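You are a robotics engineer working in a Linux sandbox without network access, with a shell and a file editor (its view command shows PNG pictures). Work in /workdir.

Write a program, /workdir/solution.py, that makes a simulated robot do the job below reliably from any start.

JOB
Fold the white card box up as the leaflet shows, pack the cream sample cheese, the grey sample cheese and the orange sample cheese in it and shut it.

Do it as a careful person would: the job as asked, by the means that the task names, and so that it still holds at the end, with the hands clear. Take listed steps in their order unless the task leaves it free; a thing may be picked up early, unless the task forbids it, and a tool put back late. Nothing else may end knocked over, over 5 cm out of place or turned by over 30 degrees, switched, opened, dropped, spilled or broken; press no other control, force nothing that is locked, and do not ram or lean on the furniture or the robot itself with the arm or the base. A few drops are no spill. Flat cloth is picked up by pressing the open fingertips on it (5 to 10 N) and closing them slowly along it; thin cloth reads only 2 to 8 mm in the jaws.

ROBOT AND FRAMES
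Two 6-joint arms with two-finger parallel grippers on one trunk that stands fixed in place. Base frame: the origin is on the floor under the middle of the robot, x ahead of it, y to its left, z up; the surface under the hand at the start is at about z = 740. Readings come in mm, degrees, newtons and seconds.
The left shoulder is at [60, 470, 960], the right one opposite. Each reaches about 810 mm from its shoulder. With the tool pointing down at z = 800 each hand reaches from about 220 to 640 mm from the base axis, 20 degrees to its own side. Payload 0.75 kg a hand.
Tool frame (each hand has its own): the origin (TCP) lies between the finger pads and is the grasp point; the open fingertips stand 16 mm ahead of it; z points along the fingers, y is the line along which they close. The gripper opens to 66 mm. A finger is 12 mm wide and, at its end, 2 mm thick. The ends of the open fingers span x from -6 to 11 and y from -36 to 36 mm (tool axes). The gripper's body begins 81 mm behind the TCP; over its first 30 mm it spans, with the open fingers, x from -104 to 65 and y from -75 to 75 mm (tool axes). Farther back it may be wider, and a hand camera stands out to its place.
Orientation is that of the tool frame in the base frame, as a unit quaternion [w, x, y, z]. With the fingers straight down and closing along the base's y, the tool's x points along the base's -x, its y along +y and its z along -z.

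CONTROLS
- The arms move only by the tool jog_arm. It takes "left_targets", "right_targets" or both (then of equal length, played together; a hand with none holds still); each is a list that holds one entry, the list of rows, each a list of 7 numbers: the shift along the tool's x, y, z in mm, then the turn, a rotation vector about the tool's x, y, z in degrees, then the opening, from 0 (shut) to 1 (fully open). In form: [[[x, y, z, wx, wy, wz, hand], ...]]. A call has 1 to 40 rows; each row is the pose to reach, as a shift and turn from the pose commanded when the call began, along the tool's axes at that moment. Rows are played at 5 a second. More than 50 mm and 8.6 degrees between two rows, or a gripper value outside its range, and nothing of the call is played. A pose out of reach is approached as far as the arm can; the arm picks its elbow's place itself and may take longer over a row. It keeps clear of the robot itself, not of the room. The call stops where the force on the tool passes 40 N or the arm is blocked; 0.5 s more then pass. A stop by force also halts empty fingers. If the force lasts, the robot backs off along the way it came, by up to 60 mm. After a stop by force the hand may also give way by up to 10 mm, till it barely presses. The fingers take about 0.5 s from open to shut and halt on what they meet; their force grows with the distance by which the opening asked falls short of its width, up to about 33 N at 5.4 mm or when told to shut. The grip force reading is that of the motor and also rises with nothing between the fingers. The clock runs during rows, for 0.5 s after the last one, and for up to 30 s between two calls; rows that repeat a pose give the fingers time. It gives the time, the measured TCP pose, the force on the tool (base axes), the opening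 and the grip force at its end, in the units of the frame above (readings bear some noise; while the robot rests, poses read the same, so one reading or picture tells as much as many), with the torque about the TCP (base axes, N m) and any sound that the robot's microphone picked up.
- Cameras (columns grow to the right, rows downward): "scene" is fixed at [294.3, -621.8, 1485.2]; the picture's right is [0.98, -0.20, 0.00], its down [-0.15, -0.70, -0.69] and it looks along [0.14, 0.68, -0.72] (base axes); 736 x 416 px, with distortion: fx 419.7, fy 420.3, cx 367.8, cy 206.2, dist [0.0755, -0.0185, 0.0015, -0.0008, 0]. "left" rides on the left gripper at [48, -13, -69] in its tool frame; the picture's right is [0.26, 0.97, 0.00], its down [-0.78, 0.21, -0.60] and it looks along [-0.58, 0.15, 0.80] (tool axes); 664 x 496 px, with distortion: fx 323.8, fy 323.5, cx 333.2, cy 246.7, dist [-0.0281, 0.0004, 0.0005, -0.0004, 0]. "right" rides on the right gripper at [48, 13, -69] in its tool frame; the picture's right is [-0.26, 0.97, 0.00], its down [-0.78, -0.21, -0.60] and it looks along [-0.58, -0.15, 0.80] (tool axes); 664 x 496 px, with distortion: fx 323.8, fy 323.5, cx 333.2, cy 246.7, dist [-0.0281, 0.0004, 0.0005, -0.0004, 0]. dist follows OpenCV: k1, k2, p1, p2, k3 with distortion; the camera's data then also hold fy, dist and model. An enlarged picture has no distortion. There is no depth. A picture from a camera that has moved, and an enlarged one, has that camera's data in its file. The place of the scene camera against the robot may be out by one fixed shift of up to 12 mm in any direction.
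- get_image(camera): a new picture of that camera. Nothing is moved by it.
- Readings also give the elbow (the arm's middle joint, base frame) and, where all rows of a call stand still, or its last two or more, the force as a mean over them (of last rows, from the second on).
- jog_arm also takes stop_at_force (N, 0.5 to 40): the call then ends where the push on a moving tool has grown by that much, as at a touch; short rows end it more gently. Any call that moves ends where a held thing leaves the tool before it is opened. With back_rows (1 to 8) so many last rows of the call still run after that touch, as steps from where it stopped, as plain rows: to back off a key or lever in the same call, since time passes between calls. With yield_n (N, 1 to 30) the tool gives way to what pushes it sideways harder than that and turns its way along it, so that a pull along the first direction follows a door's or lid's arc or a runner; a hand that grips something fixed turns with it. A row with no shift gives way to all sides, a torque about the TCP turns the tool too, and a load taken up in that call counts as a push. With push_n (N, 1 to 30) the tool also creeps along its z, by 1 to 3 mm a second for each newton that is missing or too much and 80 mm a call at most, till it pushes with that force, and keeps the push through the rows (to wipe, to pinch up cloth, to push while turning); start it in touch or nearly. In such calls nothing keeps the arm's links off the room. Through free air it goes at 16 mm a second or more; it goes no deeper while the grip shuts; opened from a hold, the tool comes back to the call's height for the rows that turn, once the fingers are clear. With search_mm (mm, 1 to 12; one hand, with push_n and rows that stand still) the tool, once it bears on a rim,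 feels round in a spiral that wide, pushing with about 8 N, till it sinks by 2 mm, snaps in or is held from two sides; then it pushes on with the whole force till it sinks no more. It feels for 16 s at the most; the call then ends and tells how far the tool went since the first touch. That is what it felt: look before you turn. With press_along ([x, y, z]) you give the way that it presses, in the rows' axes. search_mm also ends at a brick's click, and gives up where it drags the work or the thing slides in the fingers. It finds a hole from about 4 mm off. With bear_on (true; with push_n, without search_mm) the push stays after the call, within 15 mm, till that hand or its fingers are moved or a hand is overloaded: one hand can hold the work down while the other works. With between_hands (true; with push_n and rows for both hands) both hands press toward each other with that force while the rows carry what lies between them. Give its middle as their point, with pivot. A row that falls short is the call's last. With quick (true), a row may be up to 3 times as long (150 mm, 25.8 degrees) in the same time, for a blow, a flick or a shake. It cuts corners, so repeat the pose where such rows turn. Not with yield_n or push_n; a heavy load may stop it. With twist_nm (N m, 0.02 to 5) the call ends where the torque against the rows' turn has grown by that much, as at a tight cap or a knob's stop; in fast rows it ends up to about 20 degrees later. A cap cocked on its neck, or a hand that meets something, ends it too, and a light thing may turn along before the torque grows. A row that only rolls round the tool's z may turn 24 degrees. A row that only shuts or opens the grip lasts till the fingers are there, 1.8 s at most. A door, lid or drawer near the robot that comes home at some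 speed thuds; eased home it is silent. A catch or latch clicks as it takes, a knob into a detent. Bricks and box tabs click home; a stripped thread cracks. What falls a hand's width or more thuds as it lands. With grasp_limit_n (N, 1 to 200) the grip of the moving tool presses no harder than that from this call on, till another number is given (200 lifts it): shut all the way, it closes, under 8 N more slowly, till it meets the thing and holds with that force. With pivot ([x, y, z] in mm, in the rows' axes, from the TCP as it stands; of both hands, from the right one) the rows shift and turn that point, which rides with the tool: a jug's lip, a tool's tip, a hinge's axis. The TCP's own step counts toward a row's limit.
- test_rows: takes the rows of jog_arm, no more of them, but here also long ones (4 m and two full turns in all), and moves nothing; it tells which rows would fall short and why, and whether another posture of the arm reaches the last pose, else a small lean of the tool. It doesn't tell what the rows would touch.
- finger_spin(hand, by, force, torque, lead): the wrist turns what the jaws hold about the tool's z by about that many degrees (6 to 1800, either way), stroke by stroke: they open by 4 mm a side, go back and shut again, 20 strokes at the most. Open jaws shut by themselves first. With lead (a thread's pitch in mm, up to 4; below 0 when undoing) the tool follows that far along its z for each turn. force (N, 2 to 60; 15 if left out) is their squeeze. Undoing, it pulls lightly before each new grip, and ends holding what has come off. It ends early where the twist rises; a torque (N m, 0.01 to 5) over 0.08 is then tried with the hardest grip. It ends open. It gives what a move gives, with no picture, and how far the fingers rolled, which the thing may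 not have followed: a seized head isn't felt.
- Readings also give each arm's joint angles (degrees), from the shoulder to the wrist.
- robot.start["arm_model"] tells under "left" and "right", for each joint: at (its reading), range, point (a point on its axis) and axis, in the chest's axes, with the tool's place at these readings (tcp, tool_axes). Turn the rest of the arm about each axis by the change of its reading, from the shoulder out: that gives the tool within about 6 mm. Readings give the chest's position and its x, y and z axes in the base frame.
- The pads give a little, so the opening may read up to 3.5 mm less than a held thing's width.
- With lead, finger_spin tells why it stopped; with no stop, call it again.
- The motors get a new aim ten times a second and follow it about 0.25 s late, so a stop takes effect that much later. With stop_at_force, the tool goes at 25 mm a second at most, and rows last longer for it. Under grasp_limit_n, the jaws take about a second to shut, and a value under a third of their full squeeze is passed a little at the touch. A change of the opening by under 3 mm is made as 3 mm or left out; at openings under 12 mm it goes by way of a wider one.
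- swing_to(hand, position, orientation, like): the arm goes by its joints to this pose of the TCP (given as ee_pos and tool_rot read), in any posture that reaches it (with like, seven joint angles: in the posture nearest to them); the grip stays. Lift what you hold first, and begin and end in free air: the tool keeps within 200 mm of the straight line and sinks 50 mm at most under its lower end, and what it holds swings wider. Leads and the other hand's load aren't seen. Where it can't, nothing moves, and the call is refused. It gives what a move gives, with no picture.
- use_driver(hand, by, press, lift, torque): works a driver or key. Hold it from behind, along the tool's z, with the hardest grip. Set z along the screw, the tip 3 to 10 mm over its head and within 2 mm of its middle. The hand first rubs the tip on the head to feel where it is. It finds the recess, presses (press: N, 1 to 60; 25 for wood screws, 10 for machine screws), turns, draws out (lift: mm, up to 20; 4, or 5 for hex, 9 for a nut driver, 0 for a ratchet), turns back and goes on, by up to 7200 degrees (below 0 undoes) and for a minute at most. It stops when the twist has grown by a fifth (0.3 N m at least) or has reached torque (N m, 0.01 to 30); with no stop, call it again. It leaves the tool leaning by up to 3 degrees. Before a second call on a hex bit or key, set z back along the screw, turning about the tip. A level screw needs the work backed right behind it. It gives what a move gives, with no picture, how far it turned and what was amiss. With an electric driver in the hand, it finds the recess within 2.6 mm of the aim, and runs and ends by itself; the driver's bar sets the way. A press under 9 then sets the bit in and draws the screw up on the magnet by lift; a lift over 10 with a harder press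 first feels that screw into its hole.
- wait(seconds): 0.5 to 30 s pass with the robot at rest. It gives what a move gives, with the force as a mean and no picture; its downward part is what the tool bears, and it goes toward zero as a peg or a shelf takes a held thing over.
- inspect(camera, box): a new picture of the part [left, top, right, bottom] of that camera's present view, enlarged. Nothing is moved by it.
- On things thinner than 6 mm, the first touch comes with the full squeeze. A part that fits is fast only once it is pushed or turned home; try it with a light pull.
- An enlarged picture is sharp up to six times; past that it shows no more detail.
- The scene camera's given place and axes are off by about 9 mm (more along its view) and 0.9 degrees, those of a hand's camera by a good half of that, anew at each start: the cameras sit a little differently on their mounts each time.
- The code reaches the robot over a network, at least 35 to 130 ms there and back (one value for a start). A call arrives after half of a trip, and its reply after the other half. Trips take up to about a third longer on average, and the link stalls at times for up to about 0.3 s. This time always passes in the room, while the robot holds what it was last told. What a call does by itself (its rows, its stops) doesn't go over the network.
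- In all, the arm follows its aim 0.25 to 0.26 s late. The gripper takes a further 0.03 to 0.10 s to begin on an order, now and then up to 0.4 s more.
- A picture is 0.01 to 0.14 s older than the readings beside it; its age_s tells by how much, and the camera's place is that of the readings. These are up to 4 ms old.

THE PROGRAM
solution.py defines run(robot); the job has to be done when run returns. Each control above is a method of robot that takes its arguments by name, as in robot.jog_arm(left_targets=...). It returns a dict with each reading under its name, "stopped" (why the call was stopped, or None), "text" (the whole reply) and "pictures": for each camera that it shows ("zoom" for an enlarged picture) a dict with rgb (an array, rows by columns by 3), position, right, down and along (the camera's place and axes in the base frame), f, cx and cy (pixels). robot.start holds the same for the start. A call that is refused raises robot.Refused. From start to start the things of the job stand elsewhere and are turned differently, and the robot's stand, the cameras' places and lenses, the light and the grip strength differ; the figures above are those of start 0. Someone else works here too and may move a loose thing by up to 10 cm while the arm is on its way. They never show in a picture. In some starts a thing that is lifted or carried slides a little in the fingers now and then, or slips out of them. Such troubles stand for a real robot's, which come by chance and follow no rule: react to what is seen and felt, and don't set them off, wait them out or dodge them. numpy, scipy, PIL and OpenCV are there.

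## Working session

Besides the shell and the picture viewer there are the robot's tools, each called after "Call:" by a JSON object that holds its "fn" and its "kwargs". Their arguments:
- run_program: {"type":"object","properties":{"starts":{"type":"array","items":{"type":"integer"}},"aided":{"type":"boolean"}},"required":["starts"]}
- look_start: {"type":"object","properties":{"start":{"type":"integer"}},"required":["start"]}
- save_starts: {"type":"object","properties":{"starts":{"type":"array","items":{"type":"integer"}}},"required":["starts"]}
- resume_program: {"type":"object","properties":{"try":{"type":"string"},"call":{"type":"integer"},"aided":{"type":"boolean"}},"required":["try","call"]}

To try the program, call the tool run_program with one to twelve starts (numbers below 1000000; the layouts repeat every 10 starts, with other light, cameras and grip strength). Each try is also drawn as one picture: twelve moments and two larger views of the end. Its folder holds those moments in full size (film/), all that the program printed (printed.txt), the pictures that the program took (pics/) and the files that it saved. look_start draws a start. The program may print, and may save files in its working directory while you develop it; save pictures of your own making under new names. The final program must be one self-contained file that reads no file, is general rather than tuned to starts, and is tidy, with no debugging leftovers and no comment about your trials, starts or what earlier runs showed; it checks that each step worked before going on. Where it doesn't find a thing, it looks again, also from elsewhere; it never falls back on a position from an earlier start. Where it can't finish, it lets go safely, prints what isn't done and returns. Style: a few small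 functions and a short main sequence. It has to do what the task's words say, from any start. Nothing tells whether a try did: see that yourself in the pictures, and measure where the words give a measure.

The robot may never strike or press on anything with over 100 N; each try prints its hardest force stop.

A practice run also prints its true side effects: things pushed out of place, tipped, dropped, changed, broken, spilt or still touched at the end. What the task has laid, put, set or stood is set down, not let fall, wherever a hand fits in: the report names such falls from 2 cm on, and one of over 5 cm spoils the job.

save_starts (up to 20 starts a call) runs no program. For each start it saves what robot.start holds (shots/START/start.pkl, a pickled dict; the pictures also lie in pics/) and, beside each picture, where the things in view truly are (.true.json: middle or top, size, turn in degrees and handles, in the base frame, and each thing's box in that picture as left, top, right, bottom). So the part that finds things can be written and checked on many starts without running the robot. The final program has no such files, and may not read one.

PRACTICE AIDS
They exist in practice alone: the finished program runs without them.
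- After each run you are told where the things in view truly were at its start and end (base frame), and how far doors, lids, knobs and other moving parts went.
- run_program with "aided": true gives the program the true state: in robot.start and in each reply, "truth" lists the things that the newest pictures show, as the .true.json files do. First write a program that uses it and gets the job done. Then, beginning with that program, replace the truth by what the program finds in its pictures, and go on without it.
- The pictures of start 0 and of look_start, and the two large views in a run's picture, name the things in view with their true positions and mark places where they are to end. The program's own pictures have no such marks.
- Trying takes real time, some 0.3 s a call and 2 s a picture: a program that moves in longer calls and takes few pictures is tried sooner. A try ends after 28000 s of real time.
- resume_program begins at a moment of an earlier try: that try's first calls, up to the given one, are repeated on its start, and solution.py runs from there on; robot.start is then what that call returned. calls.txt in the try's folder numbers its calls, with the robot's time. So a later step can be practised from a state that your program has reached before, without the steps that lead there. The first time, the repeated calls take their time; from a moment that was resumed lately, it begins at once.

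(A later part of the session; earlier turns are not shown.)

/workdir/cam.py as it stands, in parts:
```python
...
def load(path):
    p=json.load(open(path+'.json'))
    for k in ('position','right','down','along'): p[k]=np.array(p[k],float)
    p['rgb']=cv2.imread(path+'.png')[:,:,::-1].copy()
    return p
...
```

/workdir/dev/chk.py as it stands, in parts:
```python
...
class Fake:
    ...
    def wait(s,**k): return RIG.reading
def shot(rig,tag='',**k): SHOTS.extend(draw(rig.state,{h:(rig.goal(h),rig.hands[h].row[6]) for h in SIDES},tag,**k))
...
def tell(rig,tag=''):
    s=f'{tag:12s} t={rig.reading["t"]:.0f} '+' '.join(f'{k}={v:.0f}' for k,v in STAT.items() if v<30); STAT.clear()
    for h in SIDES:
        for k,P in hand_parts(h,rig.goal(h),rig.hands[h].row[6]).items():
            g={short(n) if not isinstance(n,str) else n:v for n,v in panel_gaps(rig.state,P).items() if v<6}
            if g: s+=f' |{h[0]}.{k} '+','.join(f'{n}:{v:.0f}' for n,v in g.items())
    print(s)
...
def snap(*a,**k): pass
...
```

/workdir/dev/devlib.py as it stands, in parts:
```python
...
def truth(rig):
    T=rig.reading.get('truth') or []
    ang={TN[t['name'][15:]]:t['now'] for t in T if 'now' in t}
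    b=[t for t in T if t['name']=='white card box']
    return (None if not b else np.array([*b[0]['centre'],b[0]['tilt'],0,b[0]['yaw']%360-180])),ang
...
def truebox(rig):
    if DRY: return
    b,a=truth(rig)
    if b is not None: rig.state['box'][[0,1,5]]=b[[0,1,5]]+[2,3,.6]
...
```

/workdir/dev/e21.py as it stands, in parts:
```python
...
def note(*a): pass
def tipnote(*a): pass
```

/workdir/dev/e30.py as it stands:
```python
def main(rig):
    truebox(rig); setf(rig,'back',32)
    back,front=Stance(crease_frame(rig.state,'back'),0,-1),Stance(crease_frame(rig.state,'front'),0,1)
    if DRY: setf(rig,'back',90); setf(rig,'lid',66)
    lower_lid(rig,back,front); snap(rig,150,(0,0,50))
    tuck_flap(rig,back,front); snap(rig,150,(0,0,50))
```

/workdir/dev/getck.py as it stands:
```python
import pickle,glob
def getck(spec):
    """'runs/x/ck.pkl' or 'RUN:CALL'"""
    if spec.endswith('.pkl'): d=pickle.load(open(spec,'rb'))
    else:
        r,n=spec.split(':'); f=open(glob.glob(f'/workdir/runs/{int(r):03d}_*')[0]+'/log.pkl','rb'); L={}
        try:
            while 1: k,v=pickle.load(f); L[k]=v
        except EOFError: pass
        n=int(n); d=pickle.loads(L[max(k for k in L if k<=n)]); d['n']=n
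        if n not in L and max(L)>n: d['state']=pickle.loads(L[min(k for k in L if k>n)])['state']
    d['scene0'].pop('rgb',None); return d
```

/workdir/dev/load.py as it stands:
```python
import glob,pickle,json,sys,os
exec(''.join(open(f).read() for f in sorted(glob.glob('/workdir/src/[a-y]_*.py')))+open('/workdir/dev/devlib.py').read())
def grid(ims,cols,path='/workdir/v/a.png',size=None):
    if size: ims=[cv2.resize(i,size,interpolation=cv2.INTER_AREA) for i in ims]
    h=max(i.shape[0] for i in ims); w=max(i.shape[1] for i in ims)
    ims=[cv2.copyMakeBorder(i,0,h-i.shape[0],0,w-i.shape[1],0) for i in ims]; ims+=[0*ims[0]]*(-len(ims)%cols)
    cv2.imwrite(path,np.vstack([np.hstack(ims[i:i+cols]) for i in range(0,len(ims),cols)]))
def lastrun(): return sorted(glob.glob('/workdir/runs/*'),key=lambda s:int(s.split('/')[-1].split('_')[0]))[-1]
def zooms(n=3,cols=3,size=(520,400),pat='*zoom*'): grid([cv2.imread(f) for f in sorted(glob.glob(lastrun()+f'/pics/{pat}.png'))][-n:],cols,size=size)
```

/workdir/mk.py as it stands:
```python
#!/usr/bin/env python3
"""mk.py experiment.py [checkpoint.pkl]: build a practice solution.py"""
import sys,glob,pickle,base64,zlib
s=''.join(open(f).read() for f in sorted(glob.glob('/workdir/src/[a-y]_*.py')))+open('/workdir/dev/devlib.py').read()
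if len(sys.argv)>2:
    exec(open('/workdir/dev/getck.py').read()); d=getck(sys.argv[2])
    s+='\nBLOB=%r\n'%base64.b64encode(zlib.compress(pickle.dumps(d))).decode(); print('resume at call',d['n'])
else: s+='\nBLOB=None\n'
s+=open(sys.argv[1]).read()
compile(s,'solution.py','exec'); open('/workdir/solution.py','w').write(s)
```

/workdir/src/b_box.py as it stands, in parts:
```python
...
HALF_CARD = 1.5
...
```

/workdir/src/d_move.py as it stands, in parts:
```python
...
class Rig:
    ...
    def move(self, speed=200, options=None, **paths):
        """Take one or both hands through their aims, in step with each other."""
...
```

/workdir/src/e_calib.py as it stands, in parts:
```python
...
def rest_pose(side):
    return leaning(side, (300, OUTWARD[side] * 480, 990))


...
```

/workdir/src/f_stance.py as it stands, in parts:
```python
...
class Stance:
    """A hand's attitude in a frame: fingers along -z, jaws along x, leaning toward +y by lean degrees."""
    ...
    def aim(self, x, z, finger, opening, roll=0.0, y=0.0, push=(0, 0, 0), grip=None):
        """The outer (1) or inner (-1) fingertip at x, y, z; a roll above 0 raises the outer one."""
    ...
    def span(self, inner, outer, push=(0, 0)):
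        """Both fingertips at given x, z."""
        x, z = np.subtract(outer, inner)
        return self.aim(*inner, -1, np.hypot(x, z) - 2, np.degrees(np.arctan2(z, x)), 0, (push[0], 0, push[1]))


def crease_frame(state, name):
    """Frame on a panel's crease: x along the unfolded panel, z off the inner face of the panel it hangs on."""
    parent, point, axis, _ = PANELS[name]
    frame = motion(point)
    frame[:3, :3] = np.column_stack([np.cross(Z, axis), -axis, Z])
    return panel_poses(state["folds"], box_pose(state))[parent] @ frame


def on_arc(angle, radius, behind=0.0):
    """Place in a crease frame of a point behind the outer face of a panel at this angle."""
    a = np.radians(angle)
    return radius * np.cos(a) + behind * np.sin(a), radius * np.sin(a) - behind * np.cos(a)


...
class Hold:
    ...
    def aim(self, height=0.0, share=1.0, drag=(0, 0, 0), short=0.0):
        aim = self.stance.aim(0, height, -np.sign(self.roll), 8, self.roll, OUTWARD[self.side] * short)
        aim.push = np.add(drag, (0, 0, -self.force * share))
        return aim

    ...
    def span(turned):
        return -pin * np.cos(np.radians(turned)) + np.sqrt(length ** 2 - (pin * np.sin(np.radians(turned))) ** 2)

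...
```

```bash
cd /workdir; cat > src/h_shut.py <<'E'


# ---------------------------------------------------------------- shutting the lid

def on_lid(angle, radius):
    """Place in the back crease's frame of a fingertip on the lid, which has turned so far in all."""
    return np.add(on_arc(min(angle, 90), 49), on_arc(angle, radius, HALF_CARD + 1))


def before_front(front, clear=0.0, height=41.0, push=0.0):
    return front.aim(2.5 + clear, height, -1, 8, -52, 0, (-push, 0, 0))


def behind_lid(back, angle, forward, down):
    """One finger on the lid and one behind the back wall."""
    return back.span(on_lid(angle, 52), (2.5, 38), (-forward, -down))


def lower_lid(rig, back, front):
    """Push the lid over from behind, while the left hand keeps the box from sliding."""
    rig.move(options={"grasp_limit_n": 200}, left=[before_front(front, 40, 120), before_front(front, 14)],
             right=[back.aim(x, z, -1, 8, -70) for x, z in ((240, 170), (230, 75), (160, 65))]); note(rig, "ready")
    pushes = []
    for angle, radius, roll, opening, force in ((32, 135, -70, 8, 0), (50, 115, -66, 8, 0.4), (70, 88, -60, 8, 0.9), (90, 62, -54, 24, 1.5),
                                                (105, 48, -46, 48, 3), (120, 47, -38, 66, 3.5), (135, 48, -32, 66, 3.5),
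                                                (147, 49, -30, 66, 3.5), (156, 50, -30, 66, 3.5)):
        push = -force * np.sin(np.radians(angle)), 0, force * np.cos(np.radians(angle))
        pushes.append(back.aim(*on_lid(angle, radius), -1, opening, roll, 0, push))
    stops = [before_front(front, push=0.6 * np.hypot(*aim.push[:2])) for aim in pushes]
    for i in ((0,6),(6,9)):
        rig.move(70, left=stops[slice(*i)], right=pushes[slice(*i)]); note(rig, "over"); tipnote(rig,"r","right",back)
    rig.move(30, left=[before_front(front, push=4)] * 3, right=[behind_lid(back, 156, 5, 3.5)] * 3); note(rig, "seated"); tipnote(rig,"r","right",back); tipnote(rig,"l","left",front)
    shot(rig)


def tuck_flap(rig, back, front):
    """With the right hand behind the box, fold the flap in with the left and draw it down behind the front wall."""
    def tucking(upper, short=0.0, push=0.0):
        return front.span(np.add(upper, (short, min(short, 22))), (2.5 + short, 40 + min(short, 22) * 0.6), (-push, 0))

    rig.move(80, left=[before_front(front, 5), before_front(front, 40), tucking((-15, 84), 50), tucking((-15, 84), 24)], right=[behind_lid(back, 156, 0, 3.5)] * 4); note(rig, "before"); tipnote(rig,"r","right",back)
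    rig.move(30, left=[tucking((-15, 84), short, push) for short, push in ((18, 1), (9, 3), (0, 5), (0, 8))],
             right=[behind_lid(back, 156, forward, down) for forward, down in ((0, 3), (2, 2), (4, 1), (7, 1))]); note(rig, "tucked"); tipnote(rig,"r","right",back); tipnote(rig,"l","left",front); snap(rig,150,(0,0,50))
    rig.move(30, left=[tucking((x, z), 0, 8) for x, z in ((-15, 74), (-14, 64), (-13, 55))],
             right=[behind_lid(back, angle, 7, down) for angle, down in ((160, 1), (164, 1), (168, 3))]); note(rig, "drawn"); tipnote(rig,"r","right",back); tipnote(rig,"l","left",front)
    rig.move(40, left=[tucking((-13, 55), short, push) for short, push in ((0, 6), (4, 3), (10, 0), (30, 0))],
             right=[behind_lid(back, angle, forward, down) for angle, forward, down in ((169, 5, 6), (171, 2, 8), (175, 0, 10), (179, 0, 11))]); note(rig, "in")
E
python3 dev/chk.py dev/e30.py 53:228 | cut -c1-110; ./mk.py dev/e30.py 53:228
```

```text
  ready      t=558 rtable=20
  over       t=563  |l.f- front:0,rim:4
r            t=563  |l.f- front:0,rim:4
  over       t=564  |l.f- front:0,rim:4 |r.f+ lid:1
r            t=564  |l.f- front:0,rim:4 |r.f+ lid:1
  seated     t=565  |l.f- front:0,rim:4 |r.f+ lid:1 |r.f- back:0
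r            t=565  |l.f- front:0,rim:4 |r.f+ lid:1 |r.f- back:0
l            t=565  |l.f- front:0,rim:4 |r.f+ lid:1 |r.f- back:0
  before     t=568  |r.f+ lid:1 |r.f- back:0
r            t=568  |r.f+ lid:1 |r.f- back:0
  tucked     t=570 ltable=25 |l.f+ front:1 |l.f- flap:-1 |r.f+ lid:1 |r.f- back:0
r            t=570  |l.f+ front:1 |l.f- flap:-1 |r.f+ lid:1 |r.f- back:0
l            t=570  |l.f+ front:1 |l.f- flap:-1 |r.f+ lid:1 |r.f- back:0
  drawn      t=572  |l.f+ front:1 |l.f- flap:-1 |r.f+ lid:-1 |r.f- back:0,lid:5
r            t=572  |l.f+ front:1 |l.f- flap:-1 |r.f+ lid:-1 |r.f- back:0,lid:5
l            t=572  |l.f+ front:1 |l.f- flap:-1 |r.f+ lid:-1 |r.f- back:0,lid:5
  in         t=573  |r.f+ lid:-1 |r.f- back:0,lid:4
resume at call 228
```

Call:
{"fn": "resume_program", "kwargs": {"try": "053_start0", "call": 228, "aided": true}}

```text
start 0: the program ran to its end; ended at 575 s after 11 calls; force stops 0; side effects: sample pack lid is still touched; picture: runs/055_start0/film.png
truly, at the start (base frame, mm): white card box middle [449.0, 17.0, 741.0], turned 172.0 degrees; cream sample cheese middle [337.0, 265.0, 759.0], turned 144.0 degrees; white card box inside top [448.0, 15.0, 743.0], turned 172.0 degrees; grey sample cheese middle [674.0, 209.0, 758.0], turned 148.0 degrees; orange sample cheese middle [491.0, 255.0, 757.0], turned -140.0 degrees; white card box right back ear middle [334.0, -74.0, 741.0], turned to 0.0 degrees (shut 90.0, open 0.0); white card box back wall middle [434.0, -89.0, 741.0], turned to -0.0 degrees (shut 90.0, open 0.0); white card box right side middle [348.0, 31.0, 741.0], turned to -0.0 degrees (shut 90.0, open 0.0); white card box right lid wing middle [330.0, -179.0, 741.0], turned to 0.0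 degrees (shut 90.0, open 0.0); white card box lid middle [420.0, -189.0, 741.0], turned to 0.0 degrees (shut 90.0, open 0.0); white card box left back ear middle [534.0, -102.0, 741.0], turned to 0.0 degrees (shut 90.0, open 0.0); white card box inner wall middle [471.0, 177.0, 741.0], turned to 0.0 degrees (shut 90.0, open 0.0); white card box right front ear middle [363.0, 137.0, 741.0], turned to -0.0 degrees (shut 90.0, open 0.0); white card box left lid wing middle [510.0, -204.0, 741.0], turned to 0.0 degrees (shut 90.0, open 0.0); white card box wall top middle [467.0, 149.0, 741.0], turned to -0.0 degrees (shut 90.0, open 0.0); white card box left side middle [549.0, 3.0, 741.0], turned to -0.0 degrees (shut 90.0, open 0.0)
truly, at the end (base frame, mm): white card box middle [411.0, 36.0, 741.0], turned -180.0 degrees; white card box back wall middle [411.0, -46.0, 766.0], turned to 89.6 degrees (shut 90.0, open 0.0); white card box wall top middle [410.0, 115.0, 790.0], turned to 91.2 degrees (shut 90.0, open 0.0); white card box lid middle [411.0, 31.0, 787.0], turned to 92.9 degrees (shut 90.0, open 0.0); white card box right back ear middle [362.0, -43.0, 766.0], turned to 89.6 degrees (shut 90.0, open 0.0); white card box inner wall middle [410.0, 111.0, 766.0], turned to 87.9 degrees (shut 90.0, open 0.0); white card box lid flap middle [410.0, 107.0, 764.0], turned to 87.2 degrees (shut 90.0, open 0.0); white card box left lid wing middle [482.0, 33.0, 768.0], turned to 93.1 degrees (shut 90.0, open 0.0); white card box right lid wing middle [339.0, 33.0, 768.0], turned to 91.6 degrees (shut 90.0, open 0.0); white card box left side middle [488.0, 37.0, 766.0], turned to 89.7 degrees (shut 90.0, open 0.0); white card box right side middle [334.0, 36.0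, 766.0], turned to 89.9 degrees (shut 90.0, open 0.0); leaflet middle [735.0, -148.0, 873.0], turned -88.0 degrees
truly, parts that move: white card box right back ear turns from 90 (shut) to 0 (open) degrees: 0 at the start, 0 to 90.3 on the way, 89.6 at the end; white card box back wall turns from 90 (shut) to 0 (open) degrees: -0 at the start, -0 to 90.5 on the way, 89.6 at the end; white card box right side turns from 90 (shut) to 0 (open) degrees: -0 at the start, -0 to 89.9 on the way, 89.9 at the end; white card box right lid wing turns from 90 (shut) to 0 (open) degrees: 0 at the start, 0 to 91.9 on the way, 91.6 at the end; white card box lid turns from 90 (shut) to 0 (open) degrees: 0 at the start, -1.3 to 93 on the way, 92.9 at the end; white card box left back ear turns from 90 (shut) to 0 (open) degrees: 0 at the start, 0 to 90.3 on the way, 89.6 at the end; white card box inner wall turns from 90 (shut) to 0 (open) degrees: 0 at the start, 0 to 88.1 on the way, 87.9 at the end; white card box right front ear turns from 90 (shut) to 0 (open) degrees: -0 at the start, -0 to 90 on the way, 89.6 at the end
[229]   ready t=558 box [409  37 741   0   2] rim=91 front=89 inner=88 flap=60 fe+=90 fe-=90 w+=94 w-=92 s+=89 s-=90 |l e[ 1  1 -1] F[-6  4  5] w9 |r e[0 1 0] F[-8 -2  6] w8
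[230]   over t=563 box [409  36 741   0   1] back=90 lid=36 be+=90 be-=90 |l e[ 4  0 -2] F[-3  4  4] w9 |r e[-3  6  1] F[-7 -9  6] w66
  [230] r w=65.8 F=0.9 [-26.9  91.9] [24.7 51. ] [409.  36.   1.] rim=91 front=90 inner=88 fe+=90 back=90 lid=36 fe-=90 be+=90 be-=90 w+=94 w-=92
[231]   over t=564 box [409  36 741   0   1] lid=69 |r e[-2  1 -2] F[ -8 -10   4] w66
  [231] r w=65.8 F=0.3 [-44.4  68.3] [13.  35.9] [409.  36.   1.] rim=91 front=90 inner=88 back=90 flap=60 fe+=90 fe-=90 be+=90 lid=69 be-=90 w+=94
[232]   seated t=566 box [409  35 741   0   1]  |l e[ 3 -1 -2] F[0 7 3] w9 |r e[-1 -2 -5] F[ 2 -4  7] w58
  [232] r w=58.4 F=1.9 [-44.3  67. ] [ 3.8 33.9] [409.  35.   1.] rim=91 front=90 inner=88 back=90 flap=60 fe+=91 fe-=90 lid=71 be+=90 be-=90 w+=94
  [232] l w=8.6 F=0.1 [ 1.7 38.8] [ 7. 32.] [409.  35.   1.] rim=91 front=90 inner=88 back=90 flap=60 fe+=91 fe-=90 lid=71 be+=90 be-=90 w+=94
[234]   before t=568 box [409  35 741   0   1] lid=73 |l e[ 2  0 -2] F[-7  4  6] w54 |r e[-1 -4 -6] F[0 1 4] w58
  [234] r w=57.8 F=1.3 [-42.1  65.2] [ 5.8 32.7] [409.  35.   1.] flap=60 back=90 rim=91 be+=90 lid=73 be-=90 front=89 inner=88 fe-=90 w+=94 w-=92
[235]   tucked t=570 box [413  36 741   0   0] flap=85 back=86 lid=78 |l e[2 0 1] F[-7 16  7] w47 |r e[ 0 -3 -6] F[ 2 -9  5] w59
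  [235] r w=58.8 F=3.9 [-42.6  65.8] [ 5.7 32.3] [413.  36.   0.] flap=85 rim=91 back=86 front=90 inner=88 lid=78 be+=89 be-=89 fe-=90 w+=93 w-=92
  [235] l w=46.8 F=0.0 [-15.4  84.8] [ 1.8 41.3] [413.  36.   0.] flap=85 rim=91 back=86 front=90 inner=88 lid=78 be+=89 be-=89 fe-=90 w+=93 w-=92
[237]   drawn t=573 box [413  39 741   0   0] flap=125 lid=83 |l e[ 3 -3 10] F[-6 16  1] w17 |r e[ 1 -1 -1] F[-10 -23   7] w56
  [237] r w=55.7 F=0.5 [-48.   60.7] [ 2.4 37. ] [413.  39.   0.] rim=91 flap=125 back=86 front=89 inner=88 lid=83 be+=89 fe-=90 be-=89 w+=93 w-=92
  [237] l w=16.7 F=0.1 [-14.5  63.4] [-2.7 51.5] [413.  39.   0.] rim=91 flap=125 back=86 front=89 inner=88 lid=83 be+=89 fe-=90 be-=89 w+=93 w-=92
[238]   in t=575 box [411  36 741   0   0] back=90 lid=93 flap=87 |l e[ 1 -1  5] F[ 6 -3 -4] w27 |r e[ 0 -4 -3] F[ -7 -10  13] w56
```

```bash
cd /workdir; cat > dev/e31.py <<'E'
def main(rig):
    truebox(rig)
    back,front=Stance(crease_frame(rig.state,'back'),0,-1),Stance(crease_frame(rig.state,'front'),0,1)
    rig.move(40,right=[behind_lid(back,179,0,3),back.span((-48,62),(8,46)),back.span((-30,130),(26,114))]); tell(rig,'off')
    for i in range(3): rig.reading=rig.robot.wait(seconds=10); print(truth(rig)[1])
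    rig.move(left=[rest_pose('left')],right=[rest_pose('right')]); snap(rig,150,(0,0,40)); tell(rig)
E
./mk.py dev/e31.py 55:239
```

```text
resume at call 239
```

Call:
{"fn": "resume_program", "kwargs": {"try": "055_start0", "call": 239, "aided": true}}

```text
start 0: the program ran to its end; ended at 613 s after 6 calls; force stops 0; side effects: none; picture: runs/056_start0/film.png
truly, at the start (base frame, mm): white card box middle [449.0, 17.0, 741.0], turned 172.0 degrees; cream sample cheese middle [337.0, 265.0, 759.0], turned 144.0 degrees; white card box inside top [448.0, 15.0, 743.0], turned 172.0 degrees; grey sample cheese middle [674.0, 209.0, 758.0], turned 148.0 degrees; orange sample cheese middle [491.0, 255.0, 757.0], turned -140.0 degrees; white card box right back ear middle [334.0, -74.0, 741.0], turned to 0.0 degrees (shut 90.0, open 0.0); white card box back wall middle [434.0, -89.0, 741.0], turned to -0.0 degrees (shut 90.0, open 0.0); white card box right side middle [348.0, 31.0, 741.0], turned to -0.0 degrees (shut 90.0, open 0.0); white card box right lid wing middle [330.0, -179.0, 741.0], turned to 0.0 degrees (shut 90.0, open 0.0); white card box lid middle [420.0, -189.0, 741.0], turned to 0.0 degrees (shut 90.0, open 0.0); white card box left back ear middle [534.0, -102.0, 741.0], turned to 0.0 degrees (shut 90.0, open 0.0); white card box inner wall middle [471.0, 177.0, 741.0], turned to 0.0 degrees (shut 90.0, open 0.0); white card box right front ear middle [363.0, 137.0, 741.0], turned to -0.0 degrees (shut 90.0, open 0.0); white card box left lid wing middle [510.0, -204.0, 741.0], turned to 0.0 degrees (shut 90.0, open 0.0); white card box wall top middle [467.0, 149.0, 741.0], turned to -0.0 degrees (shut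 90.0, open 0.0); white card box left side middle [549.0, 3.0, 741.0], turned to -0.0 degrees (shut 90.0, open 0.0)
truly, at the end (base frame, mm): white card box middle [411.0, 36.0, 741.0], turned -180.0 degrees; white card box wall top middle [410.0, 115.0, 790.0], turned to 91.2 degrees (shut 90.0, open 0.0); white card box right front ear middle [363.0, 114.0, 766.0], turned to 89.6 degrees (shut 90.0, open 0.0)
truly, parts that move: white card box right back ear turns from 90 (shut) to 0 (open) degrees: 0 at the start, 0 to 90.3 on the way, 89.7 at the end; white card box back wall turns from 90 (shut) to 0 (open) degrees: -0 at the start, -0 to 90.5 on the way, 87.5 at the end; white card box right side turns from 90 (shut) to 0 (open) degrees: -0 at the start, -0 to 89.9 on the way, 89.9 at the end; white card box right lid wing turns from 90 (shut) to 0 (open) degrees: 0 at the start, 0 to 91.9 on the way, 91.6 at the end; white card box lid turns from 90 (shut) to 0 (open) degrees: 0 at the start, -1.3 to 93.6 on the way, 93.6 at the end; white card box left back ear turns from 90 (shut) to 0 (open) degrees: 0 at the start, 0 to 90.3 on the way, 89.6 at the end; white card box inner wall turns from 90 (shut) to 0 (open) degrees: 0 at the start, 0 to 88.1 on the way, 87.9 at the end; white card box right front ear turns from 90 (shut) to 0 (open) degrees: -0 at the start, -0 to 89.6 on the way, 89.6 at the end
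[240] off t=578 box [411  36 741   0   0] rim=91 inner=88 flap=86 back=88 lid=94 be+=90 be-=90 w-=92 s-=90 w+=93 s+=90 |l e[ 1 -1  5] F[ 6 -3 -3] w27 |r e[-1 -2 -2] F[ 7  9 -4] w55
{'rim': 91.2, 'inner': 87.9, 'flap': 86.1, 'back': 87.5, 'lid': 93.6, ('back ear', 1): 89.6, ('back ear', -1): 89.7, ('wing', -1): 91.6, ('side', -1): 89.9, ('wing', 1): 93.1, ('side', 1): 89.7}
{'rim': 91.2, 'inner': 87.9, 'flap': 86.1, 'back': 87.5, 'lid': 93.6, ('back ear', 1): 89.6, ('back ear', -1): 89.7, ('wing', -1): 91.6, ('side', -1): 89.9, ('wing', 1): 93.1, ('side', 1): 89.7}
{'rim': 91.2, 'inner': 87.9, 'flap': 86.1, 'back': 87.5, 'lid': 93.6, ('back ear', 1): 89.6, ('back ear', -1): 89.7, ('wing', -1): 91.6, ('side', -1): 89.9, ('wing', 1): 93.1, ('side', 1): 89.7}
[245]  t=613 box [411  36 741   0   0]
```

```bash
cd /workdir; python3 -c "
exec(open('dev/load.py').read())
f=sorted(glob.glob('runs/056_start0/pics/*zoom*.png'))+sorted(glob.glob('runs/055_start0/pics/*zoom*.png'))
print(f); grid([cv2.imread(x) for x in f],3,size=(420,360))"
```

```text
['runs/056_start0/pics/295_zoom.png', 'runs/056_start0/pics/302_zoom.png', 'runs/055_start0/pics/283_zoom.png', 'runs/055_start0/pics/288_zoom.png', 'runs/055_start0/pics/291_zoom.png', 'runs/055_start0/pics/294_zoom.png']
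```

View /workdir/v/a.png

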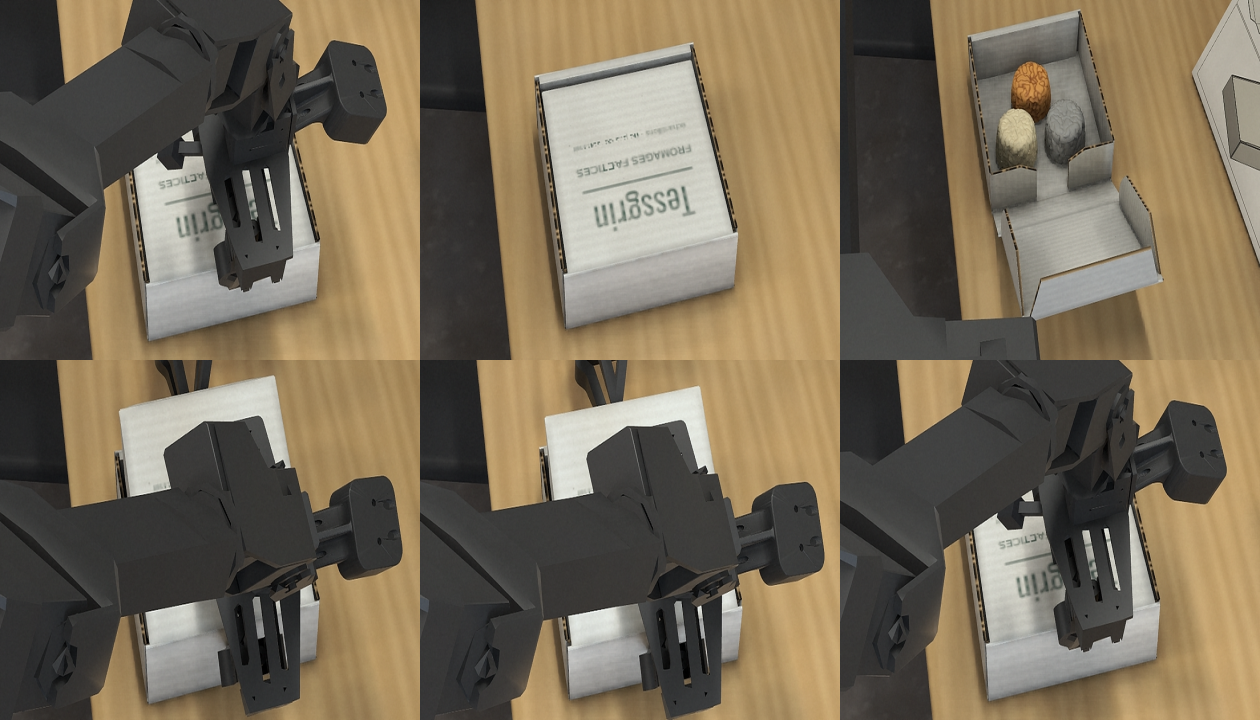

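```bash
cd /workdir; cat dev/t11.py; for f in e22 e23 e25 e26; do echo "--- $f"; cat dev/$f.py; done; python3 -c "
import pickle,numpy as np
for i in range(10):
    s=pickle.load(open(f'shots/{i}/start.pkl','rb')); p=s['pictures']['scene']; print(i,np.round(p['position']),np.round(p['along'],2),round(p['f']),p['rgb'].shape,np.round(s['chest position']), np.round(s['left_ee_pos']), np.round(s['right_ee_pos']))"
```

```text
exec(open('/workdir/dev/load.py').read())
ims=[]
for k in range(10):
    d=pickle.load(open(f'shots/{k}/start.pkl','rb')); v=View('scene',d['pictures']['scene'])
    T=json.load(open(f'shots/{k}/pics/000_scene.true.json')); T=T if isinstance(T,list) else T['things']
    b=[t for t in T if t['name']=='white card box'][0]
    st=first_state(); st['box'][[0,1,5]]=*b['centre'][:2],b['yaw']%360-180
    st,_=fit(st,[v],{'scene':[10,10,10,1,1,1,.4]},reaches=(10,6,4,2.5))
    xs=np.arange(150,760,2.); ys=np.arange(420,-560,-2.)
    P=np.stack([*np.meshgrid(xs,ys),np.full((len(ys),len(xs)),740.)],-1)
    im=cv2.remap(v.rgb,np.float32(v.project(st,P)),None,1).astype(np.uint8)[...,::-1].copy()
    wood=(im[...,2].astype(float)/(im[...,0]+10.)>1.5)&(im[...,2]>70)
    e=[int(xs[np.argmax(wood[int((420-y)/2)])]) for y in (-450,-400,-300,-200,-100,0,100)]
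    print(k,b['centre'][:2],e,'camera',v.pose[:3,3].round())
    st['box'][[0,1,5]]=400,-75,0
    for n in PANELS:
        o=apply(box_pose(st),np.c_[PANELS[n][3],np.zeros(len(PANELS[n][3]))]); cv2.polylines(im,[np.int32(np.c_[(o[:,0]-150)/2,(420-o[:,1])/2])],True,(255,0,0),1)
    ims.append(im)
grid(ims,5)
--- e22
QUIET|={'beyond','down','squeeze','60','rolled','pinned','free','grasped'}
def main(rig):
    hold=held(rig,'left',(0,45),35,-1); truebox(rig)
    for s,pry,force,lean in ((1,4,19,30),(-1,0,12,-8)):
        pry_up(hold,'right',Stance(crease_frame(rig.state,('side',s)),pry,s),49.5,-50*s,force); truebox(rig)
        sw=Sweep(rig,'right',Stance(crease_frame(rig.state,('side',s)),lean,s),49.5,-51*s,12)
        sw.carry(hold,145); a=sw.aim(150); a.push=a.push+(0,0,-3); hold.against(40,'right',[a]); note(rig,'peak'); rig.reading=rig.robot.wait(seconds=30); note(rig,'dwelt'); sw.leave(145)
        setf(rig,('side',s),86); tell(rig,'up'); truebox(rig)
    for s in (-1,1):
        fold_ear(hold,'right',s,-1,7); setf(rig,('back ear',s),90); tell(rig,'ear'); truebox(rig)
    hold.__exit__(None); rig.move(left=[Stance(box_pose(rig.state),-40,1).aim(0,90,0,8,0,130)])
    with Hold(rig,'right',(0,-25),20,1) as hold:
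        truebox(rig)
        for s in (-1,1):
            fold_ear(hold,'left',s,1,14); setf(rig,('front ear',s),82); tell(rig,'ear'); truebox(rig)
        pry_up(hold,'left',Stance(crease_frame(rig.state,'rim'),-24,1),54.1,-12,10,roll=34); tell(rig,'pried'); truebox(rig)
    curl_front(rig); setf(rig,'rim',80); setf(rig,'inner',14); tell(rig,'curled'); truebox(rig)
    with Hold(rig,'right',(0,-50),26,1) as hold:
        truebox(rig)
        lift_hook(hold,Stance(crease_frame(rig.state,'front'),-22,1)); truebox(rig)
        st=Stance(crease_frame(rig.state,'front'),0,1); raise_front(hold, st); lock_front(hold,st); tell(rig,'done')
    rig.move(left=[rest_pose('left')],right=[rest_pose('right')]); snap(rig,130)
--- e23
QUIET|={'beyond','down','squeeze','60','rolled','swung','free','grasped'}
def main(rig):
    hold=held(rig,'left',(0,45),35,-1); truebox(rig)
    setf(rig,('side',-1),88)
    for s in (-1,1):
        fold_ear(hold,'right',s,-1,7); setf(rig,('back ear',s),90); tell(rig,'ear'); truebox(rig)
    hold.__exit__(None); rig.move(left=[Stance(box_pose(rig.state),-40,1).aim(0,90,0,8,0,130)])
    with Hold(rig,'right',(0,-25),20,1) as hold:
        truebox(rig)
        for s in (-1,1):
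            fold_ear(hold,'left',s,1,22); setf(rig,('front ear',s),82); tell(rig,'ear'); truebox(rig)
        pry_up(hold,'left',Stance(crease_frame(rig.state,'rim'),-24,1),54.1,-12,10,roll=34); tell(rig,'pried'); truebox(rig)
    curl_front(rig); setf(rig,'rim',80); setf(rig,'inner',14); tell(rig,'curled'); truebox(rig)
    with Hold(rig,'right',(0,-50),26,1) as hold:
        truebox(rig)
        lift_hook(hold,Stance(crease_frame(rig.state,'front'),-22,1)); truebox(rig)
        st=Stance(crease_frame(rig.state,'front'),0,1); raise_front(hold, st); lock_front(hold,st); tell(rig,'done')
    rig.move(left=[rest_pose('left')],right=[rest_pose('right')]); snap(rig,130)
--- e25
def main(rig):
    hold=held(rig,'right',(0,-25),20,1); hold.__exit__(None); truebox(rig)
    curl_front(rig); setf(rig,'rim',60); setf(rig,'inner',14); tell(rig,'curled'); truebox(rig)
    with Hold(rig,'right',(0,-15),25,1) as hold:
        lift_hook(hold,74); truebox(rig)
    with Hold(rig,'right',(0,-50),26,1) as hold:
        truebox(rig); st=Stance(crease_frame(rig.state,'front'),-14,1); raise_front(hold, Stance(st.frame)); roll_over(hold,st.frame); lock_front(rig,st); tell(rig,'done')
        top=lambda z,f: st.aim(-4,z,0,4,0,0,(0,0,-f))
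        rig.move(left=[top(70,0)]*3+[top(58,0)]); rig.move(40,left=[top(51,8),top(51,16),top(51,16)]); tell(rig,'press'); rig.move(left=[top(90,0)]); tell(rig,'off')
    rig.move(left=[rest_pose('left')],right=[rest_pose('right')]); snap(rig,130); tell(rig)
--- e26
def main(rig):
    hold=held(rig,'right',(0,-15),25,1); truebox(rig); fr=crease_frame(rig.state,'front')
    raise_front(hold,fr,8,91); rig.robot.wait(seconds=10); leave_front(rig,fr); tell(rig,'left it'); hold.__exit__(None); truebox(rig)
    with Hold(rig,'right',(0,-108),20,1) as hold:
        truebox(rig); st=Stance(crease_frame(rig.state,'front'),-14,1); raise_front(hold, st.frame,40,87); roll_over(hold,st.frame); lock_front(rig,st); tell(rig,'done')
        top=lambda z,f: st.aim(-4,z,0,4,0,0,(0,0,-f))
        rig.move(left=[top(70,0)]*3+[top(58,0)]); rig.move(40,left=[top(51,8),top(51,16),top(51,16)]); tell(rig,'press'); rig.move(left=[top(90,0)]); tell(rig,'off')
    rig.move(left=[rest_pose('left')],right=[rest_pose('right')]); snap(rig,130); tell(rig)
0 [ 294. -622. 1485.] [ 0.14  0.68 -0.72] 420 (416, 736, 3) [  0.  -0. 960.] [ 385.  310. 1024.] [345. -69. 994.]
1 [ 110. -676. 1452.] [ 0.33  0.68 -0.65] 404 (416, 736, 3) [  0.  -0. 960.] [ 362.  361. 1020.] [ 348.  -56. 1031.]
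2 [ 250. -478. 1606.] [ 0.17  0.56 -0.81] 427 (416, 736, 3) [ -0.   0. 960.] [ 345.  297. 1068.] [ 286.  -35. 1064.]
3 [ 105. -531. 1511.] [ 0.46  0.51 -0.72] 412 (416, 736, 3) [ -0.  -0. 960.] [ 454.  345. 1034.] [ 285.  -41. 1042.]
4 [  -4.  459. 1609.] [ 0.43 -0.37 -0.82] 417 (416, 736, 3) [  0.   0. 960.] [356. 420. 985.] [ 287.  -21. 1062.]
5 [ 167. -674. 1379.] [ 0.4   0.69 -0.61] 434 (416, 736, 3) [ -0.  -0. 960.] [390. 299. 999.] [ 285.  -42. 1046.]
6 [ 258. -647. 1489.] [ 0.19  0.68 -0.71] 395 (416, 736, 3) [  0.   0. 960.] [ 390.  304. 1000.] [ 287.  -18. 1063.]
7 [ 227.  696. 1850.] [ 0.21 -0.56 -0.8 ] 550 (416, 736, 3) [  0.  -0. 960.] [ 330.  311. 1055.] [ 349.  -39. 1008.]
8 [ 187. -554. 1513.] [ 0.21  0.62 -0.75] 363 (416, 736, 3) [  0.  -0. 960.] [ 397.  415. 1055.] [286.  -9. 943.]
9 [ 121. -592. 1392.] [ 0.35  0.68 -0.65] 394 (416, 736, 3) [  0.   0. 960.] [ 394.  307. 1072.] [ 282.  -63. 1070.]
```

```bash
cd /workdir; python3 -c "
exec(open('dev/load.py').read())
grid([pickle.load(open(f'shots/{i}/start.pkl','rb'))['pictures']['scene']['rgb'][...,::-1].copy() for i in range(10,20)],3,size=(552,312))"
```

```text
(no output)
```

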